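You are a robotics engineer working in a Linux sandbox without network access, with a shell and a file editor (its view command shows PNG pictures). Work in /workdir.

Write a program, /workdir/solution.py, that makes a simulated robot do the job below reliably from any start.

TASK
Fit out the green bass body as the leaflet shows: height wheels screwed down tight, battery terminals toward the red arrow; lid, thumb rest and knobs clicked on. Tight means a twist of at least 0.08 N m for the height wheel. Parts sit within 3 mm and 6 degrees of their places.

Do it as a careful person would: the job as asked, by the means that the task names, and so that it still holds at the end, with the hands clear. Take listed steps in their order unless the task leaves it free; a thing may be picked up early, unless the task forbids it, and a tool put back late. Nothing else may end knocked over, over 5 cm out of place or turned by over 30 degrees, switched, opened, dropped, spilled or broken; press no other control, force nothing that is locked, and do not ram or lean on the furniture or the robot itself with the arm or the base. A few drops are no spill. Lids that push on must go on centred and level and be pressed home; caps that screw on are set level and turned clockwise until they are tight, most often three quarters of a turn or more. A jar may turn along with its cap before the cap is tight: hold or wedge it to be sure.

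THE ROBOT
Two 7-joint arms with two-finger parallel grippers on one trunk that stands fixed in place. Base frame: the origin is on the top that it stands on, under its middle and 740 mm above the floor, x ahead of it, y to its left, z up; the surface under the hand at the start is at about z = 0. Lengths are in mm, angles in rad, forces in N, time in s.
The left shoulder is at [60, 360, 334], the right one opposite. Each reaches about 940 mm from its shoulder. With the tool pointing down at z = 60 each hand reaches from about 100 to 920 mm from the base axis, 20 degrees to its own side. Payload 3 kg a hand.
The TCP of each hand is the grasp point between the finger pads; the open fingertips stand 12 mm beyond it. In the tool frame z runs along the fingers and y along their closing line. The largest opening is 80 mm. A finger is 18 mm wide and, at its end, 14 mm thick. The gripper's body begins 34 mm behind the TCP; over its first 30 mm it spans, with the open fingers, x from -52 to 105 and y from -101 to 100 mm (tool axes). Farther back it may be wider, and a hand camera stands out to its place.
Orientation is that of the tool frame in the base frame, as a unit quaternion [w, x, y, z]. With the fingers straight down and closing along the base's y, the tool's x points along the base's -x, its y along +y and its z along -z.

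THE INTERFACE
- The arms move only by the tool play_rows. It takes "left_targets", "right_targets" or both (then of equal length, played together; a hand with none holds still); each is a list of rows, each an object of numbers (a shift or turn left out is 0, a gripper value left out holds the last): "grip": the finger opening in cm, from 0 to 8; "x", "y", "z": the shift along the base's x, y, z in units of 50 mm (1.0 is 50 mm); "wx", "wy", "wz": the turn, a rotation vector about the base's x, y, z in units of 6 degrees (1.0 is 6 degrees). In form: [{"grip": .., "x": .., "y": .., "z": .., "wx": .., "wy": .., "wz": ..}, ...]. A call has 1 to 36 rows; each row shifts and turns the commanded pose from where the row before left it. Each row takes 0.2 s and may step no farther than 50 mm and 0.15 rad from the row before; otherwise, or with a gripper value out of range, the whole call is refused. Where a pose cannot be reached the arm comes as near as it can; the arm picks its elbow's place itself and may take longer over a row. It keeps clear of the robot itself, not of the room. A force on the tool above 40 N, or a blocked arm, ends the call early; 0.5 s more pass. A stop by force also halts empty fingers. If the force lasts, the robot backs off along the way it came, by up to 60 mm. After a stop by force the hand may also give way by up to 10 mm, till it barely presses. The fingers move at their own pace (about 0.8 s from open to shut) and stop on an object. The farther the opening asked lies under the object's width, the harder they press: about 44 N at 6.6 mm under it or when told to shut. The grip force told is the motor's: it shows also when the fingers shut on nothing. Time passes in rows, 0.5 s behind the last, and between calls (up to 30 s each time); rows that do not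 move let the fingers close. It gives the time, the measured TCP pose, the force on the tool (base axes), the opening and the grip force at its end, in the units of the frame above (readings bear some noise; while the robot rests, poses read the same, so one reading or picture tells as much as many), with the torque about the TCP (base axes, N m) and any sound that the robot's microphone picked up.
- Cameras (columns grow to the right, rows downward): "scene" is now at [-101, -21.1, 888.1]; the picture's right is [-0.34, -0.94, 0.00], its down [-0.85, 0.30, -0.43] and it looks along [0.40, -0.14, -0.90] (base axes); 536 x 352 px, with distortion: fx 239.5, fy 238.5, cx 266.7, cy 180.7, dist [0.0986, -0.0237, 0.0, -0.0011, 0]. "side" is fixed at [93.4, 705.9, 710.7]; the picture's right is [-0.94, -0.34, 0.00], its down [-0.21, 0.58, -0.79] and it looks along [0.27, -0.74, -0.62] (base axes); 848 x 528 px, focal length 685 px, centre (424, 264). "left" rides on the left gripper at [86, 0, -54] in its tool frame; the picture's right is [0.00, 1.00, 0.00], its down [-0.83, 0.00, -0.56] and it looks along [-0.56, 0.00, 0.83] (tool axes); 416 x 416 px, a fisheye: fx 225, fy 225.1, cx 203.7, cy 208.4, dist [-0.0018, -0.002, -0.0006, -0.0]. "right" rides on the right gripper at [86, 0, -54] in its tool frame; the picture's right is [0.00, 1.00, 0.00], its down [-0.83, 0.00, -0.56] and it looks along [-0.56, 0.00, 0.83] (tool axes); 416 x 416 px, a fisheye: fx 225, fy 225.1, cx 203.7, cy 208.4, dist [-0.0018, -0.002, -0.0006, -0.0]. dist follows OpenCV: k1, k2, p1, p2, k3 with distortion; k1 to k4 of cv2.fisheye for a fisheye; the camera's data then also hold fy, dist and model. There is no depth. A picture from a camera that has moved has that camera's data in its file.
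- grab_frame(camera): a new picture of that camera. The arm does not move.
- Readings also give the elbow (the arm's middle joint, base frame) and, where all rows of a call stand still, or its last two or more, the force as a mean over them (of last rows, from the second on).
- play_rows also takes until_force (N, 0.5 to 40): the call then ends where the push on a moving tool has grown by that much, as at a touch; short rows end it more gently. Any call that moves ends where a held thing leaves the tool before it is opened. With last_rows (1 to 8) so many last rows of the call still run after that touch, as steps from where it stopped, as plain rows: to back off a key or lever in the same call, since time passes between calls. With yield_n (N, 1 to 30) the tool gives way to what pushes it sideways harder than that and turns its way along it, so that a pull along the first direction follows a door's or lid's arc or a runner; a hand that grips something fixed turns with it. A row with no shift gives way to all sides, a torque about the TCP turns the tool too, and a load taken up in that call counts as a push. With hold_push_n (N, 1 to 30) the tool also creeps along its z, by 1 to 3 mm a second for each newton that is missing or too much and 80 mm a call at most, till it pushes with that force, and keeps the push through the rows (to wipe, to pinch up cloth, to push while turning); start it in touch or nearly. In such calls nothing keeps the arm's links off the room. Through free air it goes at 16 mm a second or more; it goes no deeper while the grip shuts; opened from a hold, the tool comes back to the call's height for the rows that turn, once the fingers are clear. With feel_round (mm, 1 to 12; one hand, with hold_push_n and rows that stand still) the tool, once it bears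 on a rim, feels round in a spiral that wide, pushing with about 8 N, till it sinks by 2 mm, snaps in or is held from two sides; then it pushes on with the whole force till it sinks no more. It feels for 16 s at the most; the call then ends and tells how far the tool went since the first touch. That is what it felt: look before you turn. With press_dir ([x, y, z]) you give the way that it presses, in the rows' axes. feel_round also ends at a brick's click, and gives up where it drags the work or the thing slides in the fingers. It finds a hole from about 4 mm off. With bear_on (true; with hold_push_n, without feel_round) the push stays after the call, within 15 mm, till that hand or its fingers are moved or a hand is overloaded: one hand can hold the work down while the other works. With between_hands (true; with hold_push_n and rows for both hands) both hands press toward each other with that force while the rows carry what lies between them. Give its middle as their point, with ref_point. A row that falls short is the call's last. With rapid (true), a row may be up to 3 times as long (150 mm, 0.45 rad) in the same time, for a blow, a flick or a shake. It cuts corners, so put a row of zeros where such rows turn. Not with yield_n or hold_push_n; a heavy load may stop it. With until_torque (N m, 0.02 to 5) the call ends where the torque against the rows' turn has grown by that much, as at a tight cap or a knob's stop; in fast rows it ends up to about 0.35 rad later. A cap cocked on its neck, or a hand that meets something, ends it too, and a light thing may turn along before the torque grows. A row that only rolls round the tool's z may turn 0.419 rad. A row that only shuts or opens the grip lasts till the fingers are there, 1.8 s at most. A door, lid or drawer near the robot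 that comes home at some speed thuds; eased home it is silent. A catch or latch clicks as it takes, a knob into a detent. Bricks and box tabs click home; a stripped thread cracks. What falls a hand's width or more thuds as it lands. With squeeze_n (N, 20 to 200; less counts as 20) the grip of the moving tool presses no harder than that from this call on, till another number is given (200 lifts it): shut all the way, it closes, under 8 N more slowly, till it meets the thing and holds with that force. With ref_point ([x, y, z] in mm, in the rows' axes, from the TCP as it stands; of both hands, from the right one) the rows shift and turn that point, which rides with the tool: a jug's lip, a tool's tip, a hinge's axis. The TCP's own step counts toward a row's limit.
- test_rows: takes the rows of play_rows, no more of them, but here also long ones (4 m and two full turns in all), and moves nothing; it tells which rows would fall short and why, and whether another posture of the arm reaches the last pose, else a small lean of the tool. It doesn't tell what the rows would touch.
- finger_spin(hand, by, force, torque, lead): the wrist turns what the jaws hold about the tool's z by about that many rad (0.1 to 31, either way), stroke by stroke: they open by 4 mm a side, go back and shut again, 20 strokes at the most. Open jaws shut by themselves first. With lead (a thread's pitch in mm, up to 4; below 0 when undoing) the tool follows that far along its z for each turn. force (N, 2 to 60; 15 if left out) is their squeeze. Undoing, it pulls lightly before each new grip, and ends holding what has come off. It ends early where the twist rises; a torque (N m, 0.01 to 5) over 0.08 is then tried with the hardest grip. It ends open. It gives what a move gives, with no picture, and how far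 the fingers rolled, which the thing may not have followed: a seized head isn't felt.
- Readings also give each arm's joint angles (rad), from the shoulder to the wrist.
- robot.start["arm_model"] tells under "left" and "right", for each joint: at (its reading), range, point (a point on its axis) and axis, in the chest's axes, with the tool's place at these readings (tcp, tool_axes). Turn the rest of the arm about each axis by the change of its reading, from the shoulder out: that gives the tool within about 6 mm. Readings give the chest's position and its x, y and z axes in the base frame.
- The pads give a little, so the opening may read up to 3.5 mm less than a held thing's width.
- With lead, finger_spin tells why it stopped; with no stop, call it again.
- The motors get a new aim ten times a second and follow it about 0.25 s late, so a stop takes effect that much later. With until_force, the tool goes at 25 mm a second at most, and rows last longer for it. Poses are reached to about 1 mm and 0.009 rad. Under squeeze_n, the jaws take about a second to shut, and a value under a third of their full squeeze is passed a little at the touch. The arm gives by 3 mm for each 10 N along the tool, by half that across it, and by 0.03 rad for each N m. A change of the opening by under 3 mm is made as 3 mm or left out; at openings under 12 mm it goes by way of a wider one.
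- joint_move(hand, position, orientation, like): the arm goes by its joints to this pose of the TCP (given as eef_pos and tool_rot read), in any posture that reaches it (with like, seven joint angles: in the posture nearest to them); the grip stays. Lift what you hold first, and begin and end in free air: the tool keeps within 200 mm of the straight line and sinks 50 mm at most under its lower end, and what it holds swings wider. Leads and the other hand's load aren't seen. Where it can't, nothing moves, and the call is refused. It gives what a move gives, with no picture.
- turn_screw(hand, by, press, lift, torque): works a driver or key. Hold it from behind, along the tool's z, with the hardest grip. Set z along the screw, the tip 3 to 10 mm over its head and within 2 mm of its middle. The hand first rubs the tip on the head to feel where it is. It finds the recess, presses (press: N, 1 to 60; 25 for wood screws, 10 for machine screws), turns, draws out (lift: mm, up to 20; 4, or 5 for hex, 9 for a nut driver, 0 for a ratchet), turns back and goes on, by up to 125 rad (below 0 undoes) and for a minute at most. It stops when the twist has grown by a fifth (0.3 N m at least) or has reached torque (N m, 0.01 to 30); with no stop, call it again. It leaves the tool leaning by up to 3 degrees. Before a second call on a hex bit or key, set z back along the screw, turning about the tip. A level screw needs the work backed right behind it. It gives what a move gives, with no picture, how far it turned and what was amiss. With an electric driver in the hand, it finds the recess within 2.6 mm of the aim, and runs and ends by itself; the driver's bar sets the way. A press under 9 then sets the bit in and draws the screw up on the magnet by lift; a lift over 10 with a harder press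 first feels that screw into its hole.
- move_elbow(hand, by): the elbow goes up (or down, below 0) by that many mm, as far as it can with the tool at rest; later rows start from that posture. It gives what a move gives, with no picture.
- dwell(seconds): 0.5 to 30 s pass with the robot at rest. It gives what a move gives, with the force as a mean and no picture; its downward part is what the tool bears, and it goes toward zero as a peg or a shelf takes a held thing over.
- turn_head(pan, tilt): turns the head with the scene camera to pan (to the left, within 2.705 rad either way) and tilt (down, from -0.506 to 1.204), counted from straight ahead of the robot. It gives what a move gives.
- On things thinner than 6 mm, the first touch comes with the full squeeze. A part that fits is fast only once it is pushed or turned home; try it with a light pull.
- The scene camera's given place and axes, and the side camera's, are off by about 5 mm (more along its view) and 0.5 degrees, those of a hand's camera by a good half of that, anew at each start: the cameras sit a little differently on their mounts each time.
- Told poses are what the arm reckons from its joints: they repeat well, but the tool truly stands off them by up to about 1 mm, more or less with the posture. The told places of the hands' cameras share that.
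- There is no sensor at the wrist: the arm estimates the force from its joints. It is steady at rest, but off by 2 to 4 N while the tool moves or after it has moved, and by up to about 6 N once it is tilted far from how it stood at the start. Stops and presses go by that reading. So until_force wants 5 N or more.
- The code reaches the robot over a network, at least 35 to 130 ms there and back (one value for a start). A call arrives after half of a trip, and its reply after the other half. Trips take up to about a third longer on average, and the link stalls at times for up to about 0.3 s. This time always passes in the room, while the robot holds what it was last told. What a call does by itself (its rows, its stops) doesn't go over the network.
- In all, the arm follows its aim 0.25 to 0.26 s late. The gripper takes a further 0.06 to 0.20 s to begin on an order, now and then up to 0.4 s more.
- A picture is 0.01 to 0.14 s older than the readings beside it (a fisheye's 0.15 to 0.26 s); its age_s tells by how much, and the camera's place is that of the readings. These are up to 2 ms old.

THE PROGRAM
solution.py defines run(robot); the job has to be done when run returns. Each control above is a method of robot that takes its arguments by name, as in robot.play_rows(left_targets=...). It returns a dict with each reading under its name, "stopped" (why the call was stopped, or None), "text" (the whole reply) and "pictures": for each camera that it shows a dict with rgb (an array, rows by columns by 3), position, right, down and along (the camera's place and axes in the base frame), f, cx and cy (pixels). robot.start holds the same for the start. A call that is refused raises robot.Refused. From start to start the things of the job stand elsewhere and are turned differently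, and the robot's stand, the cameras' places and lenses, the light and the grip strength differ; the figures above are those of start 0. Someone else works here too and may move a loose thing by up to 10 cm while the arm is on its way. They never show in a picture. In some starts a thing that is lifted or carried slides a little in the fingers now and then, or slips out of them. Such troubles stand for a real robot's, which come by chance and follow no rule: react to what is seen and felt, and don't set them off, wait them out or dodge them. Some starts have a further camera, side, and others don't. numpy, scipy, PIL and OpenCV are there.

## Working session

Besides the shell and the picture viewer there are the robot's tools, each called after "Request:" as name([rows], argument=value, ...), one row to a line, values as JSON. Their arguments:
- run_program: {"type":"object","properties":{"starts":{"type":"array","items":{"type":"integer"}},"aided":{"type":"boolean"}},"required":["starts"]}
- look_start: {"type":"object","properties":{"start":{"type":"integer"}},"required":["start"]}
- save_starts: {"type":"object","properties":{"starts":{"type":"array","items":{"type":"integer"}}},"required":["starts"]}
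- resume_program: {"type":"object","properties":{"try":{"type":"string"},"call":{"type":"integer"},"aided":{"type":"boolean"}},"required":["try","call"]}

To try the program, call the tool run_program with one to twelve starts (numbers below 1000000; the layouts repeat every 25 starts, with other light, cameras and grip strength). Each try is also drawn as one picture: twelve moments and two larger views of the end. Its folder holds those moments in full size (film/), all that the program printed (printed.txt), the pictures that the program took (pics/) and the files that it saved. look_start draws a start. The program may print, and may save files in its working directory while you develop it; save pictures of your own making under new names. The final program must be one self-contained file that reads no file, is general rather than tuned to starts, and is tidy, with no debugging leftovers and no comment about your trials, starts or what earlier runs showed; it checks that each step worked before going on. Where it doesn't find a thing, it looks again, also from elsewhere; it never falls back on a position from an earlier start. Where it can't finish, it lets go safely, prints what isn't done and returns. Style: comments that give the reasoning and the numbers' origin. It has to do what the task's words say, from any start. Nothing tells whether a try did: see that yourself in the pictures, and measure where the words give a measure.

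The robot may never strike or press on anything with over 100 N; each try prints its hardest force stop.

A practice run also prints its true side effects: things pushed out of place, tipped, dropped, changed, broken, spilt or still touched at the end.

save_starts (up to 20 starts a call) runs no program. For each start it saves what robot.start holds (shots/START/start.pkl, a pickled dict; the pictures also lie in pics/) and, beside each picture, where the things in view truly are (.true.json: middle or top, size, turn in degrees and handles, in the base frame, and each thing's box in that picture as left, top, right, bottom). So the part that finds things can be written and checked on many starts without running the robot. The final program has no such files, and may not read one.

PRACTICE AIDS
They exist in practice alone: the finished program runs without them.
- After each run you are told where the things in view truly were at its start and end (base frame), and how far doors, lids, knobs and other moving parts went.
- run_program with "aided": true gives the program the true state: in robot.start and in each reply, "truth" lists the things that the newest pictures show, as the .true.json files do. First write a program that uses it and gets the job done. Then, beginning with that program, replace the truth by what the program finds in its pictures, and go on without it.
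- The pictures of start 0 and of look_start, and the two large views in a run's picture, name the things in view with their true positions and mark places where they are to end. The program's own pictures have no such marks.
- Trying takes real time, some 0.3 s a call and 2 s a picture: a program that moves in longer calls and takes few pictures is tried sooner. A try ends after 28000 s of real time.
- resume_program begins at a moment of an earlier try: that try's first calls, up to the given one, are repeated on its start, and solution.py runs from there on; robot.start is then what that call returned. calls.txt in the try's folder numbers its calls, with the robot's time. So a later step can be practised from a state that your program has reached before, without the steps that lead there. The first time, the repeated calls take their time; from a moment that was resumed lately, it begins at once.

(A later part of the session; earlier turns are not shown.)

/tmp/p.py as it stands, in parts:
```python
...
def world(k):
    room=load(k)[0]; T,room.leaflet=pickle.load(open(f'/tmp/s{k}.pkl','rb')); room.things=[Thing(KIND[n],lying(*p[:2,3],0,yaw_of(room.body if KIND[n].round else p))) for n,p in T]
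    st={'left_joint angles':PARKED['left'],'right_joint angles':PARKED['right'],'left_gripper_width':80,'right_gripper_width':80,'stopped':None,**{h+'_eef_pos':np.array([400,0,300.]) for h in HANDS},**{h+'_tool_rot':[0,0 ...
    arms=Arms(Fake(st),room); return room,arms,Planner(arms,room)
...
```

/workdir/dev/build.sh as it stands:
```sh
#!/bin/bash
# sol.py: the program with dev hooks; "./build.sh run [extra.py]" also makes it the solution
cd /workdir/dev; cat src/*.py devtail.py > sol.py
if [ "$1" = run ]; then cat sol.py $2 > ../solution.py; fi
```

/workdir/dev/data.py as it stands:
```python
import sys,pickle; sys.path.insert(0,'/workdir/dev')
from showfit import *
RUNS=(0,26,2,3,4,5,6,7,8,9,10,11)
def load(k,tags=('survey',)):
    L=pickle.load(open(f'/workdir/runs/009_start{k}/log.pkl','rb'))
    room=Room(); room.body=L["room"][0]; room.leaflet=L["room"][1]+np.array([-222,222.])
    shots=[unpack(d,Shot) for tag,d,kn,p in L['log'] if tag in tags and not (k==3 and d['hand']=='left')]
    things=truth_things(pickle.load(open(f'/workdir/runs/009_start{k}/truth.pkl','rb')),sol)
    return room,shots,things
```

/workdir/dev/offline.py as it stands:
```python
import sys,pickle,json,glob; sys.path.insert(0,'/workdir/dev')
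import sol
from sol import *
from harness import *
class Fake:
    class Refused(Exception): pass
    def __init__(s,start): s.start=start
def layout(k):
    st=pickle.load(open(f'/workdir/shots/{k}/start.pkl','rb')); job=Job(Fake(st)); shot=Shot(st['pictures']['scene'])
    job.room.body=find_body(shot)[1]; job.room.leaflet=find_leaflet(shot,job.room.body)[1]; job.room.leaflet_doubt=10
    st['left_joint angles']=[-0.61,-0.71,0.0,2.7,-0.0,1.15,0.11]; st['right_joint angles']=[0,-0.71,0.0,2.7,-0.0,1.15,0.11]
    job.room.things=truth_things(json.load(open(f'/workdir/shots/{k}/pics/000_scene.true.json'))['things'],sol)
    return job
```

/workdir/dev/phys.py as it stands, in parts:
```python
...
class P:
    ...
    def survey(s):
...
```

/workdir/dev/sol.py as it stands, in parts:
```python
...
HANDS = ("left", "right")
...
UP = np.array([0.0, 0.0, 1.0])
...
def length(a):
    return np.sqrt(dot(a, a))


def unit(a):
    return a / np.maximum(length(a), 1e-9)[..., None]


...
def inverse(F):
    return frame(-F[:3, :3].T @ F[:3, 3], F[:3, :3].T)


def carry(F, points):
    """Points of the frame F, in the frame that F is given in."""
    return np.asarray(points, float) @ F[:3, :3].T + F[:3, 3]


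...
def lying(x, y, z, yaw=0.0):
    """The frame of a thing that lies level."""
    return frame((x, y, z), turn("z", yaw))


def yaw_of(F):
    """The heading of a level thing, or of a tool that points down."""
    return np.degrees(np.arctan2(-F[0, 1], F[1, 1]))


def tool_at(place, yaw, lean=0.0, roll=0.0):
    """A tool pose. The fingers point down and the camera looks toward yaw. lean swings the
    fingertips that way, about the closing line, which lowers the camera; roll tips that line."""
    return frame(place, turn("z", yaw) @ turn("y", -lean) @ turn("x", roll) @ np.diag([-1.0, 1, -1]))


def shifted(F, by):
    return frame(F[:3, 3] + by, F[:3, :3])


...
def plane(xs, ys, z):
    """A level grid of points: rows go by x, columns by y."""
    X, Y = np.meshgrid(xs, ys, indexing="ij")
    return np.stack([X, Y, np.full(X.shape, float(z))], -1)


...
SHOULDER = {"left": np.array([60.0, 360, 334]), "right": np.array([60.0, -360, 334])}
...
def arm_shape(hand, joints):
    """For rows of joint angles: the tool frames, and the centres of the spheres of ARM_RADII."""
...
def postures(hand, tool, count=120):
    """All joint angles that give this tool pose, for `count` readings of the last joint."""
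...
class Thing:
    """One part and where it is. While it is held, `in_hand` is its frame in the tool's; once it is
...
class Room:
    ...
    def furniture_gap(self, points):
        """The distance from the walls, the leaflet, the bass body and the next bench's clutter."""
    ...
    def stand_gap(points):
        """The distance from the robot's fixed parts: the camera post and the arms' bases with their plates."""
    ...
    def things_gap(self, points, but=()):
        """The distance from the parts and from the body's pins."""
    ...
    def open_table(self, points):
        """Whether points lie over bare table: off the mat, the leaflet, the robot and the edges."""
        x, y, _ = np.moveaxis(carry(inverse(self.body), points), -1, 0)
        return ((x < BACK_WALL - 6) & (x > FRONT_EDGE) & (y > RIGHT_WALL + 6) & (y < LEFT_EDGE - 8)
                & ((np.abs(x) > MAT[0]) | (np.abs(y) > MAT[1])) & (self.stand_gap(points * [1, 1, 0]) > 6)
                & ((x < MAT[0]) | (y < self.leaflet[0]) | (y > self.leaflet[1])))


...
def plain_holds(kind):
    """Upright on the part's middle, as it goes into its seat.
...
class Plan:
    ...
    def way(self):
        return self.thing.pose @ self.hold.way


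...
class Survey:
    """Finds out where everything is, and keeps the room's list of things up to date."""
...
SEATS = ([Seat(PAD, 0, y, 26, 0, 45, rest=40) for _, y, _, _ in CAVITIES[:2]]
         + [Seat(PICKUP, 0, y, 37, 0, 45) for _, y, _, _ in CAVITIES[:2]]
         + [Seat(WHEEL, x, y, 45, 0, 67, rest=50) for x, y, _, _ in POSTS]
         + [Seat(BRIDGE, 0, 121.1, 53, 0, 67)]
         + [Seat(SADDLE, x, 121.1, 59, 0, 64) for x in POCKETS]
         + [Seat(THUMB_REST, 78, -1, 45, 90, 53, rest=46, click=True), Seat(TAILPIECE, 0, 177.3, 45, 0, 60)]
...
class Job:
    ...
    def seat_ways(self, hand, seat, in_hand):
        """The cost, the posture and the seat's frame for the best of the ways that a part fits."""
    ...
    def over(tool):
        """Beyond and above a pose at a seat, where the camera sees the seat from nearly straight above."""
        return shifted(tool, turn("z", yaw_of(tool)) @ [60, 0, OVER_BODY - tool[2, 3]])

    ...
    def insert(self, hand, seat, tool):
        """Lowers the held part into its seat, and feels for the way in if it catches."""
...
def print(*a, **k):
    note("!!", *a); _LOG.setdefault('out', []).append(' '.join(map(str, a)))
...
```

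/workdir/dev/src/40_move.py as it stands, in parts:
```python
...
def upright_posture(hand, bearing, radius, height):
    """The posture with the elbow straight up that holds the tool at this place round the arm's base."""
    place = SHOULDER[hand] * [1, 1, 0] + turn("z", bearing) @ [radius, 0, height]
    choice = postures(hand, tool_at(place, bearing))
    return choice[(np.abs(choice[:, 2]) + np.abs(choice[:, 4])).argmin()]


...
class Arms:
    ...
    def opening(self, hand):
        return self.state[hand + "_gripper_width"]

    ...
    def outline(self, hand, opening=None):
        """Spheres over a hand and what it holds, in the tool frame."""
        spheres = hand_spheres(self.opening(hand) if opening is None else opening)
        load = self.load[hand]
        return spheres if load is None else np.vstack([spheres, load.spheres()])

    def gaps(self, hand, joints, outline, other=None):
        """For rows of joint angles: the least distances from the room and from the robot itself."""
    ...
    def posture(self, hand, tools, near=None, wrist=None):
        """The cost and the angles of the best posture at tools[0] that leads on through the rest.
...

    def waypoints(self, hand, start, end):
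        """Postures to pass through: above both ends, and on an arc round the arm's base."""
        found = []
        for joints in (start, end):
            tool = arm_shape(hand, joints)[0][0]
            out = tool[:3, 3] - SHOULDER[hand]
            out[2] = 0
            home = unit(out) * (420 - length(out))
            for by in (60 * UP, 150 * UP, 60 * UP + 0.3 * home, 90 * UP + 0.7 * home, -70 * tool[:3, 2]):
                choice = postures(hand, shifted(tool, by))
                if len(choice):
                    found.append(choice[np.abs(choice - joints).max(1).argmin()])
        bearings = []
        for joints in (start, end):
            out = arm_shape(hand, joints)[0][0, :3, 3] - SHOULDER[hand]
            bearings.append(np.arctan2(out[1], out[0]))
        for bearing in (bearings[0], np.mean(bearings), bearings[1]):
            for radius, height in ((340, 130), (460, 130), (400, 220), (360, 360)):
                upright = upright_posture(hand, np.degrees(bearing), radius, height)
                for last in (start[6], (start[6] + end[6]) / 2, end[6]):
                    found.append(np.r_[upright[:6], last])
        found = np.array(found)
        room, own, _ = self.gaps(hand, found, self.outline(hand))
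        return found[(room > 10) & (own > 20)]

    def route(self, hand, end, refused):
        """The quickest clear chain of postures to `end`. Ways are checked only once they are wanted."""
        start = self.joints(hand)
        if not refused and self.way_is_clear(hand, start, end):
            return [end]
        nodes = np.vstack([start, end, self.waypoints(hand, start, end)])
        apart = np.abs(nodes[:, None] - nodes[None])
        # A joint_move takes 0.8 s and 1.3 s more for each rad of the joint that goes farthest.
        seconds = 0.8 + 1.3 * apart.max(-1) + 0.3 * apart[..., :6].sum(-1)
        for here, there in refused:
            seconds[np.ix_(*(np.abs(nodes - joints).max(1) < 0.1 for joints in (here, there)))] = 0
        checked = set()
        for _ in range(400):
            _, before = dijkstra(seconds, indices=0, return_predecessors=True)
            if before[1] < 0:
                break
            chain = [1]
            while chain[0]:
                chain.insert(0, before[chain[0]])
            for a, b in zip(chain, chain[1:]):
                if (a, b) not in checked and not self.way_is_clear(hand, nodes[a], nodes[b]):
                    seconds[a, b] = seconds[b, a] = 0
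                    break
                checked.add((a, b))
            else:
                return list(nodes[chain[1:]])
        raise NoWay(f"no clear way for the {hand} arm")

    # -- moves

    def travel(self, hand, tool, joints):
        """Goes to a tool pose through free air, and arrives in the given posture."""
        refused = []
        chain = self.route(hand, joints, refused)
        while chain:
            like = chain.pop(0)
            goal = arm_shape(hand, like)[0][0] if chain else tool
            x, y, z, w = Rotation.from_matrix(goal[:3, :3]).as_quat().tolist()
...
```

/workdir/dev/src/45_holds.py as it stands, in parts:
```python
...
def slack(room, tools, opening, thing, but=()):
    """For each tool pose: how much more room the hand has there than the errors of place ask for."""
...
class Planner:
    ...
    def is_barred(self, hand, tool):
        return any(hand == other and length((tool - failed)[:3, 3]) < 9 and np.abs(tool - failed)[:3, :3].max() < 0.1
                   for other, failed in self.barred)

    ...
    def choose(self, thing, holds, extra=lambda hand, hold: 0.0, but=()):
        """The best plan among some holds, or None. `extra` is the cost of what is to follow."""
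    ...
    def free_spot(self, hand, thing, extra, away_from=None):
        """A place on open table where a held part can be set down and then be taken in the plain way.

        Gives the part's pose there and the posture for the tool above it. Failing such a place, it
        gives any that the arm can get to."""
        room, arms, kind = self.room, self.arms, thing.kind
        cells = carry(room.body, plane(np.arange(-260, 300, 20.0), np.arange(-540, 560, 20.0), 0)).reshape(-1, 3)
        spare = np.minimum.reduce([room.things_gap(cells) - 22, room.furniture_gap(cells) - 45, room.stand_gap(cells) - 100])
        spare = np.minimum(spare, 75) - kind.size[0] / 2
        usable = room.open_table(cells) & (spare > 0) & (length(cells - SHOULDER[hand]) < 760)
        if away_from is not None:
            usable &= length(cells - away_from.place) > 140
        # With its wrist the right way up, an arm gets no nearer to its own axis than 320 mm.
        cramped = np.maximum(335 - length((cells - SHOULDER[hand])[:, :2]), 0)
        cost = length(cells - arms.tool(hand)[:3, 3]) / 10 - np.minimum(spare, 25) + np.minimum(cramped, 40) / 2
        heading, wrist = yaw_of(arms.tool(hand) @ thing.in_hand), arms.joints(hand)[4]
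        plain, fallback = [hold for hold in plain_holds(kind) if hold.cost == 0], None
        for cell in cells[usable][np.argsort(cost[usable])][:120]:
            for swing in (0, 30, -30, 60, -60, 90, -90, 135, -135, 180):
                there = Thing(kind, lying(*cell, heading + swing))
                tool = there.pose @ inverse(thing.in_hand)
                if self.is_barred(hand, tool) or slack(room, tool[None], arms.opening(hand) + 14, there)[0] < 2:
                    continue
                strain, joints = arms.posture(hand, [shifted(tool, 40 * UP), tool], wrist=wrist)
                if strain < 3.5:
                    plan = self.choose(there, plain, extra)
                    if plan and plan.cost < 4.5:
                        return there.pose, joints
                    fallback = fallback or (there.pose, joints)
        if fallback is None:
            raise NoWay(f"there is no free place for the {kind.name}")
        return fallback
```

```bash
cd /workdir/dev; ./build.sh; cat > /tmp/k1.py <<'E'
import sys; sys.path.insert(0,'/tmp')
from p import *
import functools; print=functools.partial(sol._print,flush=True)
for k in [0,26,2,3,4,5,6,7,8,9,10,11]:
    room,arms,pl=world(k)
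    job=Job.__new__(Job); job.room,job.arms,job.planner=room,arms,pl; job.survey=Survey(arms,room); job.survey.body={h:room.body for h in HANDS}
    print(k,room.body[:2,3].round(),round(yaw_of(room.body)))
    for seat in SEATS[-4:]:
        hold=plain_holds(seat.kind)[0]
        out=[]
        for h in HANDS:
            c,j,p=job.seat_ways(h,seat,inverse(hold.way[-1]))
            out.append(f"{h} {c:.1f} {None if j is None else j.round(1)}")
        print('  ',carry(room.body,seat.pose[:3,3]).round(),out)
E
timeout 300 python3 /tmp/k1.py
```

```text
0 [ 324. -175.] 0
   [226. -18.  47.] ['left 0.6 [ 0.9  0.1  0.1  2.6 -0.   0.4  1. ]', 'right 0.4 [ 0.9  0.1  0.2  2.6 -0.1  0.4  0.1]']
   [204. -61.  47.] ['left 0.6 [ 1.   0.2  0.1  2.5 -0.   0.5  1.2]', 'right 0.5 [ 0.8 -0.1  0.2  2.8  0.   0.4  0.9]']
   [ 208. -108.   47.] ['left 0.6 [ 0.9  0.3  0.3  2.4 -0.1  0.5  1.3]', 'right 2.1 [ 1.4 -0.1 -0.3  2.9 -0.1  0.4 -0.4]']
   [ 229. -151.   47.] ['left 0.6 [ 1.   0.4  0.1  2.2 -0.1  0.6  1.2]', 'right inf None']
26 [ 326. -124.] 0
   [228.  34.  47.] ['left 0.6 [ 0.6  0.1  0.4  2.7 -0.   0.4  0.5]', 'right 0.4 [ 0.9  0.2  0.2  2.5 -0.1  0.5  0.6]']
   [206.  -9.  47.] ['left 0.6 [ 0.8  0.1  0.3  2.6 -0.1  0.4  0.6]', 'right 0.4 [ 0.9  0.1  0.3  2.6 -0.1  0.4  0.2]']
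   [210. -56.  47.] ['left 0.6 [ 0.9  0.2  0.2  2.5 -0.1  0.5  1.2]', 'right 0.4 [ 0.8 -0.1  0.2  2.8  0.   0.4  0.9]']
   [231. -99.  47.] ['left 0.6 [ 0.8  0.3  0.3  2.4 -0.1  0.5  1.2]', 'right 0.7 [ 0.7 -0.1  0.2  2.8  0.   0.4  0.4]']
2 [376.  74.] 0
   [278. 231.  47.] ['left inf None', 'right 0.5 [ 1.1  0.6  0.   1.8 -0.   0.8  1.2]']
   [256. 188.  47.] ['left inf None', 'right 0.4 [ 1.1  0.5  0.   2.  -0.   0.7  1.2]']
   [260. 142.  47.] ['left 1.7 [ 0.5 -0.1  0.2  2.9  0.1  0.4  0.6]', 'right 0.4 [ 1.1  0.4  0.   2.2 -0.   0.6  1.1]']
   [281.  98.  47.] ['left 0.5 [ 0.6 -0.1  0.1  2.9  0.   0.4  1.2]', 'right 0.4 [ 1.   0.3  0.1  2.3 -0.   0.6  1. ]']
3 [ 325. -172.] 0
   [227. -15.  47.] ['left 0.6 [ 0.9  0.1  0.2  2.6 -0.   0.4  1. ]', 'right 0.4 [ 0.9  0.1  0.2  2.6 -0.1  0.4  0.1]']
   [205. -58.  47.] ['left 0.6 [ 0.9  0.2  0.2  2.5 -0.1  0.5  1.2]', 'right 0.5 [ 0.7 -0.1  0.3  2.8  0.1  0.4  0.9]']
   [ 209. -105.   47.] ['left 0.6 [ 1.   0.3  0.2  2.4 -0.1  0.5  1.2]', 'right 1.8 [ 1.4 -0.1 -0.3  2.9 -0.1  0.4 -0.4]']
   [ 230. -148.   47.] ['left 0.6 [ 1.   0.4  0.1  2.2 -0.1  0.6  1.2]', 'right 3.8 [-0.  -0.3  1.1  2.9  0.7  0.5 -0.6]']
4 [ 274. -122.] 0
   [176.  34.  47.] ['left 0.7 [ 1.2 -0.1  0.2  2.8  0.   0.4 -1.3]', 'right 0.4 [ 1.   0.2  0.2  2.5 -0.1  0.5  0.3]']
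   [154.  -9.  47.] ['left 0.8 [ 1.4 -0.1  0.1  2.8  0.   0.4 -1.7]', 'right 1.1 [ 1.7 -0.1 -0.2  2.9 -0.1  0.4 -1.6]']
   [158. -56.  47.] ['left 0.8 [ 1.   0.1  0.4  2.7 -0.1  0.4 -1.6]', 'right 0.8 [ 1.4 -0.1  0.1  2.9  0.   0.4 -1.2]']
   [179. -99.  47.] ['left 0.6 [ 1.   0.2  0.2  2.4 -0.1  0.5  1.3]', 'right inf None']
5 [374.  77.] 0
   [276. 234.  47.] ['left inf None', 'right 0.5 [ 1.1  0.6  0.   1.8 -0.   0.8  1.2]']
   [254. 191.  47.] ['left inf None', 'right 0.4 [ 1.1  0.5  0.   2.  -0.   0.7  1.2]']
   [258. 144.  47.] ['left 2.0 [ 0.4 -0.1  0.4  2.9  0.1  0.4  0.2]', 'right 0.4 [ 1.1  0.4 -0.   2.2  0.   0.6  1.1]']
   [279. 101.  47.] ['left 0.5 [ 0.6 -0.1  0.1  2.9  0.   0.4  1.2]', 'right 0.4 [ 1.   0.3  0.   2.3 -0.   0.6  1. ]']
6 [376.  75.] 0
   [278. 232.  47.] ['left inf None', 'right 0.5 [ 1.1  0.6  0.   1.8 -0.   0.8  1.2]']
   [256. 189.  47.] ['left inf None', 'right 0.4 [ 1.1  0.5  0.   2.  -0.   0.7  1.2]']
   [260. 142.  47.] ['left 1.8 [ 0.5 -0.1  0.3  2.9  0.1  0.4  0.6]', 'right 0.4 [ 1.1  0.4  0.   2.2 -0.   0.6  1.1]']
   [281.  99.  47.] ['left 0.5 [ 0.6 -0.1  0.1  2.9  0.   0.4  1.2]', 'right 0.4 [ 0.9  0.3  0.1  2.3 -0.   0.6  1. ]']
7 [ 326. -173.] 0
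   [227. -16.  47.] ['left 0.6 [ 0.9  0.1  0.1  2.6 -0.   0.4  1. ]', 'right 0.4 [ 0.8  0.1  0.3  2.6 -0.1  0.4  0.1]']
   [205. -59.  47.] ['left 0.6 [ 1.   0.2  0.1  2.5 -0.   0.5  1.2]', 'right 0.5 [ 0.8 -0.1  0.2  2.8  0.   0.4  0.9]']
   [ 209. -106.   47.] ['left 0.6 [ 1.   0.3  0.2  2.4 -0.1  0.5  1.2]', 'right 1.9 [ 1.4 -0.1 -0.3  2.9 -0.1  0.4 -0.4]']
   [ 231. -149.   47.] ['left 0.6 [ 1.   0.4  0.1  2.2 -0.1  0.6  1.2]', 'right 3.9 [-0.1 -0.3  1.2  2.9  0.7  0.5 -0.6]']
8 [ 376. -124.] 0
   [279.  34.  47.] ['left 0.5 [ 0.6  0.1  0.2  2.6 -0.   0.4  0.9]', 'right 0.4 [ 0.9  0.2  0.1  2.4 -0.1  0.5  0.5]']
   [257.  -9.  47.] ['left 0.5 [ 0.8  0.1  0.2  2.6 -0.   0.5  1. ]', 'right 0.4 [ 0.9  0.1  0.   2.6 -0.   0.4  0.9]']
   [260. -56.  47.] ['left 0.6 [ 0.7  0.2  0.3  2.4 -0.1  0.5  1.1]', 'right 0.3 [ 0.7  0.   0.2  2.7 -0.   0.4  0.4]']
   [281. -99.  47.] ['left 0.6 [ 0.8  0.3  0.2  2.3 -0.1  0.6  1.1]', 'right 0.4 [ 0.5 -0.   0.3  2.8  0.   0.4  0.7]']
9 [374.  75.] 0
   [276. 233.  47.] ['left inf None', 'right 0.5 [ 1.1  0.6  0.   1.8 -0.   0.8  1.2]']
   [254. 189.  47.] ['left inf None', 'right 0.4 [ 1.1  0.5  0.   2.  -0.   0.7  1.2]']
   [258. 143.  47.] ['left 1.9 [ 0.4 -0.1  0.4  2.9  0.1  0.4  0.2]', 'right 0.4 [1.1 0.4 0.  2.2 0.  0.6 1.1]']
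   [279.  99.  47.] ['left 0.5 [ 0.6 -0.1  0.1  2.9  0.   0.4  1.2]', 'right 0.4 [ 1.   0.3  0.1  2.3 -0.   0.6  1. ]']
10 [ 324. -175.] 0
   [226. -18.  47.] ['left 0.6 [ 0.8  0.2  0.3  2.5 -0.1  0.5  0.6]', 'right 0.4 [ 0.8  0.1  0.3  2.6 -0.1  0.4  0.1]']
   [204. -61.  47.] ['left 0.6 [ 1.   0.2  0.1  2.5 -0.   0.5  1.2]', 'right 0.5 [ 0.8 -0.1  0.2  2.8  0.   0.4  0.9]']
   [ 208. -108.   47.] ['left 0.6 [ 0.9  0.3  0.3  2.4 -0.1  0.5  1.3]', 'right 2.0 [ 1.4 -0.1 -0.3  2.9 -0.1  0.4 -0.4]']
   [ 229. -151.   47.] ['left 0.6 [ 0.9  0.4  0.2  2.2 -0.2  0.6  1.3]', 'right inf None']
11 [ 277. -124.] 0
   [179.  33.  47.] ['left 0.7 [ 1.2 -0.1  0.2  2.8  0.   0.4 -1.3]', 'right 0.4 [ 1.   0.2  0.2  2.5 -0.1  0.5  0.3]']
   [157. -10.  47.] ['left 0.7 [ 1.2  0.   0.3  2.7 -0.   0.4 -1.2]', 'right 1.0 [ 1.7 -0.1 -0.2  2.9 -0.1  0.4 -1.6]']
   [161. -57.  47.] ['left 0.8 [ 1.   0.1  0.5  2.7 -0.1  0.4 -1.6]', 'right 0.7 [ 0.8 -0.1  0.3  2.8  0.1  0.4  0.6]']
   [ 182. -100.   47.] ['left 0.6 [ 1.   0.2  0.2  2.4 -0.1  0.5  1.3]', 'right inf None']
```

```bash
cd /workdir/dev; python3 - <<'E'
import re
p='src/45_holds.py'; s=open(p).read()
a=s.index("        room, arms, kind = self.room, self.arms, thing.kind\n        cells = carry(room.body, plane(np.arange(-260")
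b=s.index("        if fallback is None:")
s=s[:a]+'''        room, arms, kind = self.room, self.arms, thing.kind
        plain, fallback = [hold for hold in plain_holds(kind) if hold.cost == 0], None
        cells = carry(room.body, plane(np.arange(-260, 300, 20.0), np.arange(-540, 560, 20.0), 0)).reshape(-1, 3)
        spare = np.minimum.reduce([room.things_gap(cells) - 22, room.furniture_gap(cells) - 45, room.stand_gap(cells) - 100])
        spare = np.minimum(spare, 75) - kind.size[0] / 2
        radius = {other: length((cells - SHOULDER[other])[:, :2]) for other in HANDS}
        heading, wrist = yaw_of(arms.tool(hand) @ thing.in_hand), arms.joints(hand)[4]
        # An arm works from 335 to 680 mm off its own axis, and up to 400 mm with its wrist turned over.
        usable = room.open_table(cells) & (spare > 0) & (radius[hand] < (680 if abs(wrist) < 1.5 else 420))
        if away_from is not None:
            usable &= length(cells - away_from.place) > 140
        awkward = np.min([np.minimum(np.maximum(np.abs(radius[other] - 507) - 173, 0), 60)
                          + 20 * min(4, *(extra(other, hold) for hold in plain)) for other in HANDS], 0)
        cost = length(cells - arms.tool(hand)[:3, 3]) / 10 - np.minimum(spare, 25) + awkward
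        tried = []
        for cell in cells[usable][np.argsort(cost[usable])]:
            if len(tried) > (15 if fallback else 80):
                break
            if tried and length(cell - np.array(tried)).min() < 35:
                continue
            tried.append(cell)
            for swing in (0, 30, -30, 60, -60, 90, -90, 135, -135, 180):
                there = Thing(kind, lying(*cell, heading + swing))
                tool = there.pose @ inverse(thing.in_hand)
                if self.is_barred(hand, tool) or slack(room, tool[None], arms.opening(hand) + 14, there)[0] < 2:
                    continue
                strain, joints = arms.posture(hand, [shifted(tool, 40 * UP), tool], wrist=wrist)
                if strain < 3.5:
                    plan = self.choose(there, plain, extra)
                    if plan and plan.cost < 4.5:
                        return there.pose, joints
                    fallback = fallback or (there.pose, joints)
                    if kind.round:
                        break
'''+s[b:]
open(p,'w').write(s)
p='src/40_move.py'; s=open(p).read()
old=s[s.index("    def waypoints("):s.index("    def route(")]
new='''    def waypoints(self, hand, start, end):
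        """Postures to pass through: above both ends and the way between them, and on an arc round the arm's base."""
        found, bearings = [], []

        def add(tool, near):
            choice = postures(hand, tool)
            if len(choice):
                found.append(choice[np.abs(choice - near).max(1).argmin()])

        for joints in (start, end):
            tool = arm_shape(hand, joints)[0][0]
            out = (tool[:3, 3] - SHOULDER[hand]) * [1, 1, 0]
            home = unit(out) * (420 - length(out))
            bearings.append(np.arctan2(out[1], out[0]))
            for by in (25 * UP, 60 * UP, 150 * UP, 60 * UP + 0.3 * home, 90 * UP + 0.7 * home, -70 * tool[:3, 2]):
                add(shifted(tool, by), joints)
        for joints in np.linspace(start, end, 6)[1:-1]:
            tool = arm_shape(hand, joints)[0][0]
            out = unit((tool[:3, 3] - SHOULDER[hand]) * [1, 1, 0])
            for height, far in product((75, 130), (-40, 0, 50)):
                add(tool_at(tool[:3, 3] * [1, 1, 0] + height * UP + far * out, yaw_of(tool)), joints)
        for bearing in (bearings[0], np.mean(bearings), bearings[1]):
            for radius, height in ((340, 130), (460, 130), (400, 220), (360, 360)):
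                upright = upright_posture(hand, np.degrees(bearing), radius, height)
                for last in (start[6], (start[6] + end[6]) / 2, end[6]):
                    found.append(np.r_[upright[:6], last])
        found = np.array(found)
        room, own, _ = self.gaps(hand, found, self.outline(hand))
        return found[(room > 10) & (own > 12)]

'''
s=s.replace(old,new); open(p,'w').write(s)
E
./build.sh; (timeout 280 python3 /tmp/p2.py 0 26 2 3 4 5 > /tmp/o1.txt 2>&1 & timeout 280 python3 /tmp/p2.py 6 7 8 9 10 11 > /tmp/o2.txt 2>&1; wait); cut -c1-170 /tmp/o1.txt /tmp/o2.txt
```

```text
0 pad [ 109. -560.] right cost 3.8 yaw -139 lean -38 x -3 open 14  q5 0.6  -> [ 184. -675.] q5 1.3 route 1 1s
0 height wheel [628. 190.] left cost 3.1 yaw 15 lean -0 x 0 open 14  q5 -0.0  -> [604. 185.] q5 -0.0 route 1 1s
0 height wheel [133. 272.] left cost 4.5 yaw -15 lean -50 x -10 open 80 [ 38.9  -38.88   0.  ] q5 0.4  
0 lid [ 219. -481.] right cost 3.7 yaw -97 lean -38 x -3 open 14  q5 0.6  -> [ 364. -515.] q5 0.8 route 1 1s
0 black knob [585.  97.] left cost 3.4 yaw -60 lean 10 x 0 open 14  q5 0.3  -> [584. 125.] q5 0.3 route 1 0s
0 chrome knob [ 291. -585.] right cost 3.0 yaw -45 lean -12 x -1 open 14  q5 0.0  -> [ 284. -575.] q5 0.0 route 1 4s
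0 chrome knob [ 284. -575.] right cost 3.0 yaw -45 lean -12 x -1 open 14  q5 0.0  -> [444. 105.] q5 0.4 route 2 4s
0 total 15
26 pad [ 239. -438.] right cost 4.1 yaw -94 lean -38 x -14 open 14  q5 0.7  -> [ 264. -623.] q5 -0.3 route 1 1s
26 pickup [ 598. -403.] right cost 4.1 yaw 60 lean 20 x -0 open 0 [-27.61 -47.57   0.  ] q5 0.6  
26 height wheel [ 64. -55.] right cost 6.8 yaw -0 lean -38 x 3 open 7  q5 1.0  -> [ 125. -143.] q5 2.1 route NOWAY 1s
26 saddle [543. 142.] left cost 3.1 yaw -52 lean 10 x -0 open 14  q5 0.3  -> [546. 176.] q5 0.3 route 1 0s
26 saddle [643. 250.] left cost 3.3 yaw 16 lean 10 x 0 open 14  q5 -0.2  -> [566. 176.] q5 0.2 route 2 0s
26 saddle [112.  83.] right cost 5.8 yaw -119 lean -0 x 0 open 14  q5 -0.8  -> [146. 117.] q5 -0.5 route 1 0s
26 battery [ 145. -466.] right cost 4.7 yaw -39 lean -38 x -18 open 14  q5 -0.1  -> [ 244. -643.] q5 -0.8 route 2 0s
26 total 8
2 pickup [ 672. -288.] right cost 3.4 yaw -0 lean 20 x 1 open 0 [-55.     0.25   0.  ] q5 -0.1  
2 height wheel [640. 371.] left cost 4.1 yaw -60 lean 27 x -0 open 14  q5 0.9  -> [577. 413.] q5 -0.3 route 2 0s
2 thumb rest [692. 385.] left cost 4.6 yaw -0 lean 20 x 72 open 80 [-27.28  47.76   0.  ] q5 0.2  
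2 thumb rest [665. 433.] left cost 4.3 yaw -9 lean 27 x 0 open 14  q5 -0.5  -> [537. 433.] q5 -0.4 route 1 0s
2 tailpiece [119. 195.] right cost 3.5 yaw 125 lean 10 x -1 open 14  q5 0.1  -> [ 294. -246.] q5 0.6 route 2 1s
2 lid [ 124. -188.] left cost 5.2 yaw -14 lean -38 x 9 open 14  q5 0.5  -> [ 274. -226.] q5 0.5 route 1 0s
2 black knob [414. 620.] left cost 2.9 yaw 75 lean -0 x 0 open 14  q5 -0.0  -> [176.  55.] q5 0.1 route 2 2s
2 black knob [621. 471.] left cost 2.9 yaw 60 lean -0 x 0 open 14  q5 0.0  -> [176.  55.] q5 -0.0 route 3 3s
2 total 13
3 pad [ 608. -467.] right cost 4.3 yaw -135 lean -35 x -0 open 0 [-27.71 -47.51   0.  ] q5 1.2  
3 pickup [  85. -482.] right cost 3.9 yaw -60 lean -50 x 1 open 0 [ 14.   -53.19   0.  ] q5 -0.1  
3 pickup [  99. -535.] right cost 5.7 yaw 18 lean 19 x -36 open 14  q5 -2.5  -> [ 183. -672.] q5 -1.7 route 1 0s
Traceback (most recent call last):
  File "/tmp/p2.py", line 10, in <module>
    plan=job.next_plan(seat); t=plan.thing
  File "/workdir/dev/sol.py", line 1580, in next_plan
    self.survey.search([], 0)
    ~~~~~~~~~~~~~~~~~~^^^^^^^
  File "/workdir/dev/sol.py", line 1513, in search
    places, radius = self.take_stock([shot for hand in hands for shot in self.look_over(hand, wanted, height)])[:6], 0
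                                                                         ~~~~~~~~~~~~~~^^^^^^^^^^^^^^^^^^^^^^
  File "/workdir/dev/sol.py", line 1476, in look_over
    arms.travel(hand, *views.pop(nearest))
    ~~~~~~~~~~~^^^^^^^^^^^^^^^^^^^^^^^^^^^
  File "/workdir/dev/sol.py", line 1062, in travel
    reply = self.call("joint_move", hand=hand, position=(goal[:3, 3] - self.bias[hand]).tolist(),
  File "/workdir/dev/sol.py", line 903, in call
    self.state = getattr(self.robot, name)(**arguments)
                 ~~~~~~~^^^^^^^^^^^^^^^^^^
AttributeError: 'Fake' object has no attribute 'joint_move'
6 pad [ 195. -226.] left cost 4.8 yaw -49 lean 19 x -33 open 14  q5 -1.0  -> [ 337. -225.] q5 -0.6 route 1 1s
6 saddle [213. 472.] left cost 3.5 yaw 59 lean -38 x 0 open 14  q5 0.2  -> [335. 555.] q5 0.2 route 1 0s
6 black knob [446. 593.] left cost 2.9 yaw 60 lean -0 x 0 open 14  q5 -0.0  -> [176.  55.] q5 0.0 route 2 2s
6 black knob [575. 381.] left cost 2.9 yaw -30 lean -0 x 0 open 14  q5 0.0  -> [176.  55.] q5 0.0 route 3 1s
6 chrome knob [ 609. -172.] right cost 3.8 yaw 90 lean 27 x -0 open 14  q5 0.8  -> [ 617. -224.] q5 0.9 route 1 0s
6 total 9
7 pickup [  99. -500.] right cost 5.5 yaw 169 lean 19 x 36 open 14  q5 2.6  -> [ 267. -633.] q5 2.4 route 1 0s
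7 height wheel [102. -15.] right cost 6.0 yaw -30 lean -20 x 21 open 80 [27.42 47.68  0.  ] q5 1.1  
7 saddle [602.  90.] left cost 4.0 yaw -60 lean 28 x 1 open 0 [-14.33  53.1    0.  ] q5 -0.0  
7 chrome knob [ 579. -432.] right cost 3.8 yaw 75 lean 19 x 0 open 14  q5 0.5  -> [ 546. -472.] q5 0.7 route 1 0s
7 total 6
8 battery [ 165. -446.] right cost 4.9 yaw 166 lean 19 x 0 open 14  q5 2.7  -> [ 295. -604.] q5 2.5 route 2 0s
8 total 6
9 pickup [ 653. -239.] right cost 4.6 yaw -108 lean -38 x -40 open 14  q5 1.2  -> [ 612. -246.] q5 1.2 route 1 0s
9 saddle [574. 316.] left cost 4.2 yaw -65 lean 27 x 0 open 14  q5 1.2  -> [575. 374.] q5 0.1 route 2 0s
9 saddle [204. 374.] left cost 5.0 yaw -167 lean 10 x -0 open 14  q5 -2.7  -> [134. 136.] q5 -2.1 route 2 0s
9 battery [ 99. -11.] right cost 4.5 yaw 30 lean -50 x 2 open 0 [ 53.07 -14.44   0.  ] q5 0.5  
9 black knob [323. 407.] left cost 3.2 yaw 30 lean -25 x -0 open 14  q5 0.2  -> [134. 136.] q5 0.5 route 3 2s
9 chrome knob [ 689. -327.] right cost 3.1 yaw -0 lean 10 x 1 open 14  q5 -0.1  -> [ 652. -326.] q5 -0.1 route 1 0s
9 total 9
10 pad [ 140. -569.] right cost 3.9 yaw -115 lean -38 x 9 open 14  q5 0.4  -> [ 145. -695.] q5 0.5 route NOWAY 1s
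10 pickup [ 220. -458.] right cost 3.6 yaw -24 lean -38 x 3 open 14  q5 -0.1  -> [ 344. -535.] q5 -0.1 route 1 0s
10 bridge [633. 257.] left cost 3.5 yaw -15 lean 20 x 1 open 0 [-47.66  27.46   0.  ] q5 0.1  
10 saddle [597.  88.] left cost 4.0 yaw -60 lean 28 x 2 open 0 [-14.28  53.11   0.  ] q5 -0.1  
10 saddle [175. 280.] right cost 4.3 yaw 167 lean 19 x 0 open 14  q5 -0.3  -> [244. 245.] q5 0.3 route 2 0s
10 battery [  48. -215.] left cost 4.0 yaw -78 lean 10 x -9 open 14  q5 -0.5  -> [164. 125.] q5 -1.2 route 3 1s
10 chrome knob [ 537. -452.] right cost 2.9 yaw 45 lean -0 x 0 open 14  q5 0.0  -> [444. 105.] q5 -0.0 route 3 1s
10 total 11
11 pad [ 198. -437.] right cost 3.7 yaw -8 lean -38 x 14 open 14  q5 -0.2  -> [ 237. -644.] q5 -0.8 route 1 0s
11 pickup [ 559. -551.] right cost 3.5 yaw -52 lean 10 x -11 open 14  q5 -0.4  -> [ 537. -504.] q5 -0.5 route 1 0s
11 saddle [560. 116.] left cost 4.8 yaw -105 lean 28 x -20 open 80 [ 0.06 55.    0.  ] q5 0.9  
11 saddle [560. 171.] right cost 4.2 yaw 144 lean -38 x 0 open 14  q5 -0.8  -> [418. 176.] q5 -0.7 route 1 0s
11 saddle [614. 151.] left cost 5.1 yaw -0 lean 28 x 29 open 80 [-47.6   27.56   0.  ] q5 0.6  
11 saddle [566. 178.] left cost 4.6 yaw 122 lean -38 x 0 open 14  q5 1.9  -> [418. 176.] q5 2.3 route 1 0s
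11 saddle [465. 115.] left cost 5.8 yaw -49 lean 19 x -0 open 14  q5 -0.5  -> [418. 156.] q5 -0.5 route 1 0s
11 thumb rest [189. 238.] left cost 3.6 yaw -27 lean -38 x -0 open 14  q5 0.1  -> [238. 196.] q5 0.5 route 1 0s
11 chrome knob [ 499. -371.] right cost 4.0 yaw 90 lean 27 x -0 open 14  q5 0.7  -> [418. 156.] q5 0.4 route 4 1s
11 total 9
```

```bash
cd /workdir/dev; python3 - <<'E'
p='src/45_holds.py'; s=open(p).read()
s=s.replace('''np.minimum(np.maximum(np.abs(radius[other] - 507) - 173, 0), 60)
                          + 20 * min(4, *(''','''np.maximum(np.abs(radius[other] - 507) - 173, 0)
                          + 20 * min(8, *(''')
s=s.replace('''                if strain < 3.5:
                    plan = self.choose(there, plain, extra)
                    if plan and plan.cost < 4.5:
                        return there.pose, joints
                    fallback = fallback or (there.pose, joints)
                    if kind.round:
                        break
''','''                if strain > 3.5:
                    continue
                plan = self.choose(there, plain, extra)
                good = plan and plan.cost < 4.5
                if (good or not fallback) and arms.has_route(hand, joints):
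                    if good:
                        return there.pose, joints
                    fallback = there.pose, joints
                if kind.round and not good:
                    break
''')
open(p,'w').write(s)
p='src/40_move.py'; s=open(p).read()
s=s.replace('''    # -- moves
''','''    def has_route(self, hand, end):
        try:
            return bool(self.route(hand, end, []))
        except NoWay:
            return False

    # -- moves
''')
open(p,'w').write(s)
E
./build.sh; (timeout 280 python3 /tmp/p2.py 0 26 2 4 5 > /tmp/o1.txt 2>&1 & timeout 280 python3 /tmp/p2.py 6 7 8 9 10 11 > /tmp/o2.txt 2>&1; wait); cut -c1-170 /tmp/o1.txt /tmp/o2.txt | grep -v "^[2689] .*route 1 0s"
```

```text
0 pad [ 109. -560.] right cost 3.8 yaw -139 lean -38 x -3 open 14  q5 0.6  -> [ 184. -675.] q5 1.3 route 1 1s
0 height wheel [628. 190.] left cost 3.1 yaw 15 lean -0 x 0 open 14  q5 -0.0  -> [604. 185.] q5 -0.0 route 1 1s
0 height wheel [133. 272.] left cost 4.5 yaw -15 lean -50 x -10 open 80 [ 38.9  -38.88   0.  ] q5 0.4  
0 lid [ 219. -481.] right cost 3.7 yaw -97 lean -38 x -3 open 14  q5 0.6  -> [ 364. -515.] q5 0.8 route 1 1s
0 black knob [585.  97.] left cost 3.4 yaw -60 lean 10 x 0 open 14  q5 0.3  -> [584. 125.] q5 0.3 route 1 0s
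0 chrome knob [ 291. -585.] right cost 3.0 yaw -45 lean -12 x -1 open 14  q5 0.0  -> [444. 105.] q5 0.4 route 2 2s
0 total 9
26 pad [ 239. -438.] right cost 4.1 yaw -94 lean -38 x -14 open 14  q5 0.7  -> [ 264. -623.] q5 -0.3 route 1 1s
26 pickup [ 598. -403.] right cost 4.1 yaw 60 lean 20 x -0 open 0 [-27.61 -47.57   0.  ] q5 0.6  
26 height wheel [ 64. -55.] right cost 6.8 yaw -0 lean -38 x 3 open 7  q5 1.0  -> [146. 137.] q5 1.2 route 2 2s
26 saddle [543. 142.] left cost 3.1 yaw -52 lean 10 x -0 open 14  q5 0.3  -> [546. 176.] q5 0.3 route 1 0s
26 saddle [643. 250.] left cost 3.3 yaw 16 lean 10 x 0 open 14  q5 -0.2  -> [566. 176.] q5 0.2 route 2 0s
26 saddle [112.  83.] right cost 5.8 yaw -119 lean -0 x 0 open 14  q5 -0.8  -> [146. 117.] q5 -0.5 route 1 0s
26 battery [ 145. -466.] right cost 4.7 yaw -39 lean -38 x -18 open 14  q5 -0.1  -> [ 244. -643.] q5 -0.8 route 2 0s
26 total 9
2 pickup [ 672. -288.] right cost 3.4 yaw -0 lean 20 x 1 open 0 [-55.     0.25   0.  ] q5 -0.1  
2 height wheel [640. 371.] left cost 4.1 yaw -60 lean 27 x -0 open 14  q5 0.9  -> [577. 413.] q5 -0.3 route 2 0s
2 thumb rest [692. 385.] left cost 4.6 yaw -0 lean 20 x 72 open 80 [-27.28  47.76   0.  ] q5 0.2  
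2 tailpiece [119. 195.] right cost 3.5 yaw 125 lean 10 x -1 open 14  q5 0.1  -> [ 294. -246.] q5 0.6 route 2 1s
2 black knob [414. 620.] left cost 2.9 yaw 75 lean -0 x 0 open 14  q5 -0.0  -> [176.  55.] q5 0.1 route 2 3s
2 black knob [621. 471.] left cost 2.9 yaw 60 lean -0 x 0 open 14  q5 0.0  -> [176.  55.] q5 -0.0 route 3 4s
2 total 15
4 pickup [ 128. -508.] right cost 4.6 yaw -83 lean -38 x 3 open 14  q5 0.1  -> [ 415. -502.] q5 0.6 route 2 1s
4 saddle [ 63. 117.] right cost 4.4 yaw 22 lean -25 x -0 open 14  q5 0.4  -> [134. 137.] q5 0.2 route 1 0s
4 black knob [603. 140.] right cost 7.7 yaw 165 lean -50 x 10 open 80 [-38.94  38.84   0.  ] q5 -1.1  
4 black knob [564. 179.] left cost 3.6 yaw -45 lean 19 x 1 open 14  q5 -0.1  -> [554. 218.] q5 -0.2 route 1 0s
4 chrome knob [ 528. -513.] right cost 2.9 yaw -45 lean -0 x 0 open 14  q5 -0.0  -> [394. 158.] q5 0.6 route 4 4s
4 total 11
5 pad [ 145. -247.] left cost 5.4 yaw -60 lean 27 x -34 open 14  q5 -1.6  -> [ 273. -223.] q5 -0.3 route 2 0s
5 pickup [ 648. -376.] right cost 4.0 yaw -113 lean -12 x -36 open 14  q5 0.5  -> [ 632. -404.] q5 0.5 route 1 0s
5 saddle [196. 492.] left cost 3.5 yaw 66 lean -38 x 3 open 14  q5 0.2  -> [296. 597.] q5 0.2 route 1 0s
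5 saddle [229. 512.] left cost 3.5 yaw 10 lean -38 x 3 open 14  q5 -0.3  -> [316. 577.] q5 -0.3 route 1 0s
5 thumb rest [687. 432.] left cost 3.1 yaw -3 lean 10 x 0 open 14  q5 0.0  -> [635. 476.] q5 0.1 route 1 0s
5 battery [ 565. -213.] right cost 3.3 yaw 45 lean -0 x 0 open 14  q5 0.0  -> [ 593. -224.] q5 -0.0 route 1 0s
5 black knob [437. 481.] left cost 2.9 yaw 15 lean -0 x 0 open 14  q5 0.0  -> [174.  58.] q5 0.2 route 2 3s
5 black knob [617. 378.] left cost 2.9 yaw -60 lean -0 x 0 open 14  q5 0.0  -> [174.  58.] q5 -0.1 route 3 3s
5 chrome knob [ 668. -237.] right cost 3.4 yaw 30 lean 19 x 1 open 14  q5 0.4  -> [ 652. -244.] q5 0.3 route 1 0s
5 total 12
6 pad [ 195. -226.] left cost 4.8 yaw -49 lean 19 x -33 open 14  q5 -1.0  -> [ 337. -225.] q5 -0.6 route 1 1s
6 black knob [446. 593.] left cost 2.9 yaw 60 lean -0 x 0 open 14  q5 -0.0  -> [176.  55.] q5 0.0 route 2 2s
6 black knob [575. 381.] left cost 2.9 yaw -30 lean -0 x 0 open 14  q5 0.0  -> [176.  55.] q5 0.0 route 3 2s
6 total 10
7 pickup [  99. -500.] right cost 5.5 yaw 169 lean 19 x 36 open 14  q5 2.6  -> [ 267. -633.] q5 2.4 route 1 0s
7 height wheel [102. -15.] right cost 6.0 yaw -30 lean -20 x 21 open 80 [27.42 47.68  0.  ] q5 1.1  
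7 saddle [602.  90.] left cost 4.0 yaw -60 lean 28 x 1 open 0 [-14.33  53.1    0.  ] q5 -0.0  
7 chrome knob [ 579. -432.] right cost 3.8 yaw 75 lean 19 x 0 open 14  q5 0.5  -> [ 546. -472.] q5 0.7 route 1 0s
7 total 6
8 battery [ 165. -446.] right cost 4.9 yaw 166 lean 19 x 0 open 14  q5 2.7  -> [ 295. -604.] q5 2.5 route 2 0s
8 total 6
9 saddle [574. 316.] left cost 4.2 yaw -65 lean 27 x 0 open 14  q5 1.2  -> [575. 374.] q5 0.1 route 2 1s
9 saddle [204. 374.] left cost 5.0 yaw -167 lean 10 x -0 open 14  q5 -2.7  -> [134. 136.] q5 -2.1 route 2 0s
9 battery [ 99. -11.] right cost 4.5 yaw 30 lean -50 x 2 open 0 [ 53.07 -14.44   0.  ] q5 0.5  
9 black knob [323. 407.] left cost 3.2 yaw 30 lean -25 x -0 open 14  q5 0.2  -> [134. 136.] q5 0.5 route 3 2s
9 total 10
10 pad [ 140. -569.] right cost 3.9 yaw -115 lean -38 x 9 open 14  q5 0.4  -> [ 185. -695.] q5 -0.7 route 3 5s
10 pickup [ 220. -458.] right cost 3.6 yaw -24 lean -38 x 3 open 14  q5 -0.1  -> [ 344. -535.] q5 -0.1 route 1 0s
10 bridge [633. 257.] left cost 3.5 yaw -15 lean 20 x 1 open 0 [-47.66  27.46   0.  ] q5 0.1  
10 saddle [597.  88.] left cost 4.0 yaw -60 lean 28 x 2 open 0 [-14.28  53.11   0.  ] q5 -0.1  
10 saddle [175. 280.] right cost 4.3 yaw 167 lean 19 x 0 open 14  q5 -0.3  -> [244. 245.] q5 0.3 route 2 0s
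10 battery [  48. -215.] left cost 4.0 yaw -78 lean 10 x -9 open 14  q5 -0.5  -> [164. 125.] q5 -1.2 route 3 2s
10 chrome knob [ 537. -452.] right cost 2.9 yaw 45 lean -0 x 0 open 14  q5 0.0  -> [444. 105.] q5 -0.0 route 3 2s
10 total 16
11 pad [ 198. -437.] right cost 3.7 yaw -8 lean -38 x 14 open 14  q5 -0.2  -> [ 237. -644.] q5 -0.8 route 1 0s
11 pickup [ 559. -551.] right cost 3.5 yaw -52 lean 10 x -11 open 14  q5 -0.4  -> [ 537. -504.] q5 -0.5 route 1 0s
11 saddle [560. 116.] left cost 4.8 yaw -105 lean 28 x -20 open 80 [ 0.06 55.    0.  ] q5 0.9  
11 saddle [560. 171.] right cost 4.2 yaw 144 lean -38 x 0 open 14  q5 -0.8  -> [418. 176.] q5 -0.7 route 1 0s
11 saddle [614. 151.] left cost 5.1 yaw -0 lean 28 x 29 open 80 [-47.6   27.56   0.  ] q5 0.6  
11 saddle [566. 178.] left cost 4.6 yaw 122 lean -38 x 0 open 14  q5 1.9  -> [418. 176.] q5 2.3 route 1 0s
11 saddle [465. 115.] left cost 5.8 yaw -49 lean 19 x -0 open 14  q5 -0.5  -> [418. 156.] q5 -0.5 route 1 0s
11 thumb rest [189. 238.] left cost 3.6 yaw -27 lean -38 x -0 open 14  q5 0.1  -> [238. 196.] q5 0.5 route 1 0s
11 chrome knob [ 499. -371.] right cost 4.0 yaw 90 lean 27 x -0 open 14  q5 0.7  -> [418. 156.] q5 0.4 route 4 2s
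11 total 10
```

```bash
cd /workdir/dev; ./build.sh run; python3 -c "import ast;ast.parse(open('/workdir/solution.py').read())"
```

```text
(no output)
```

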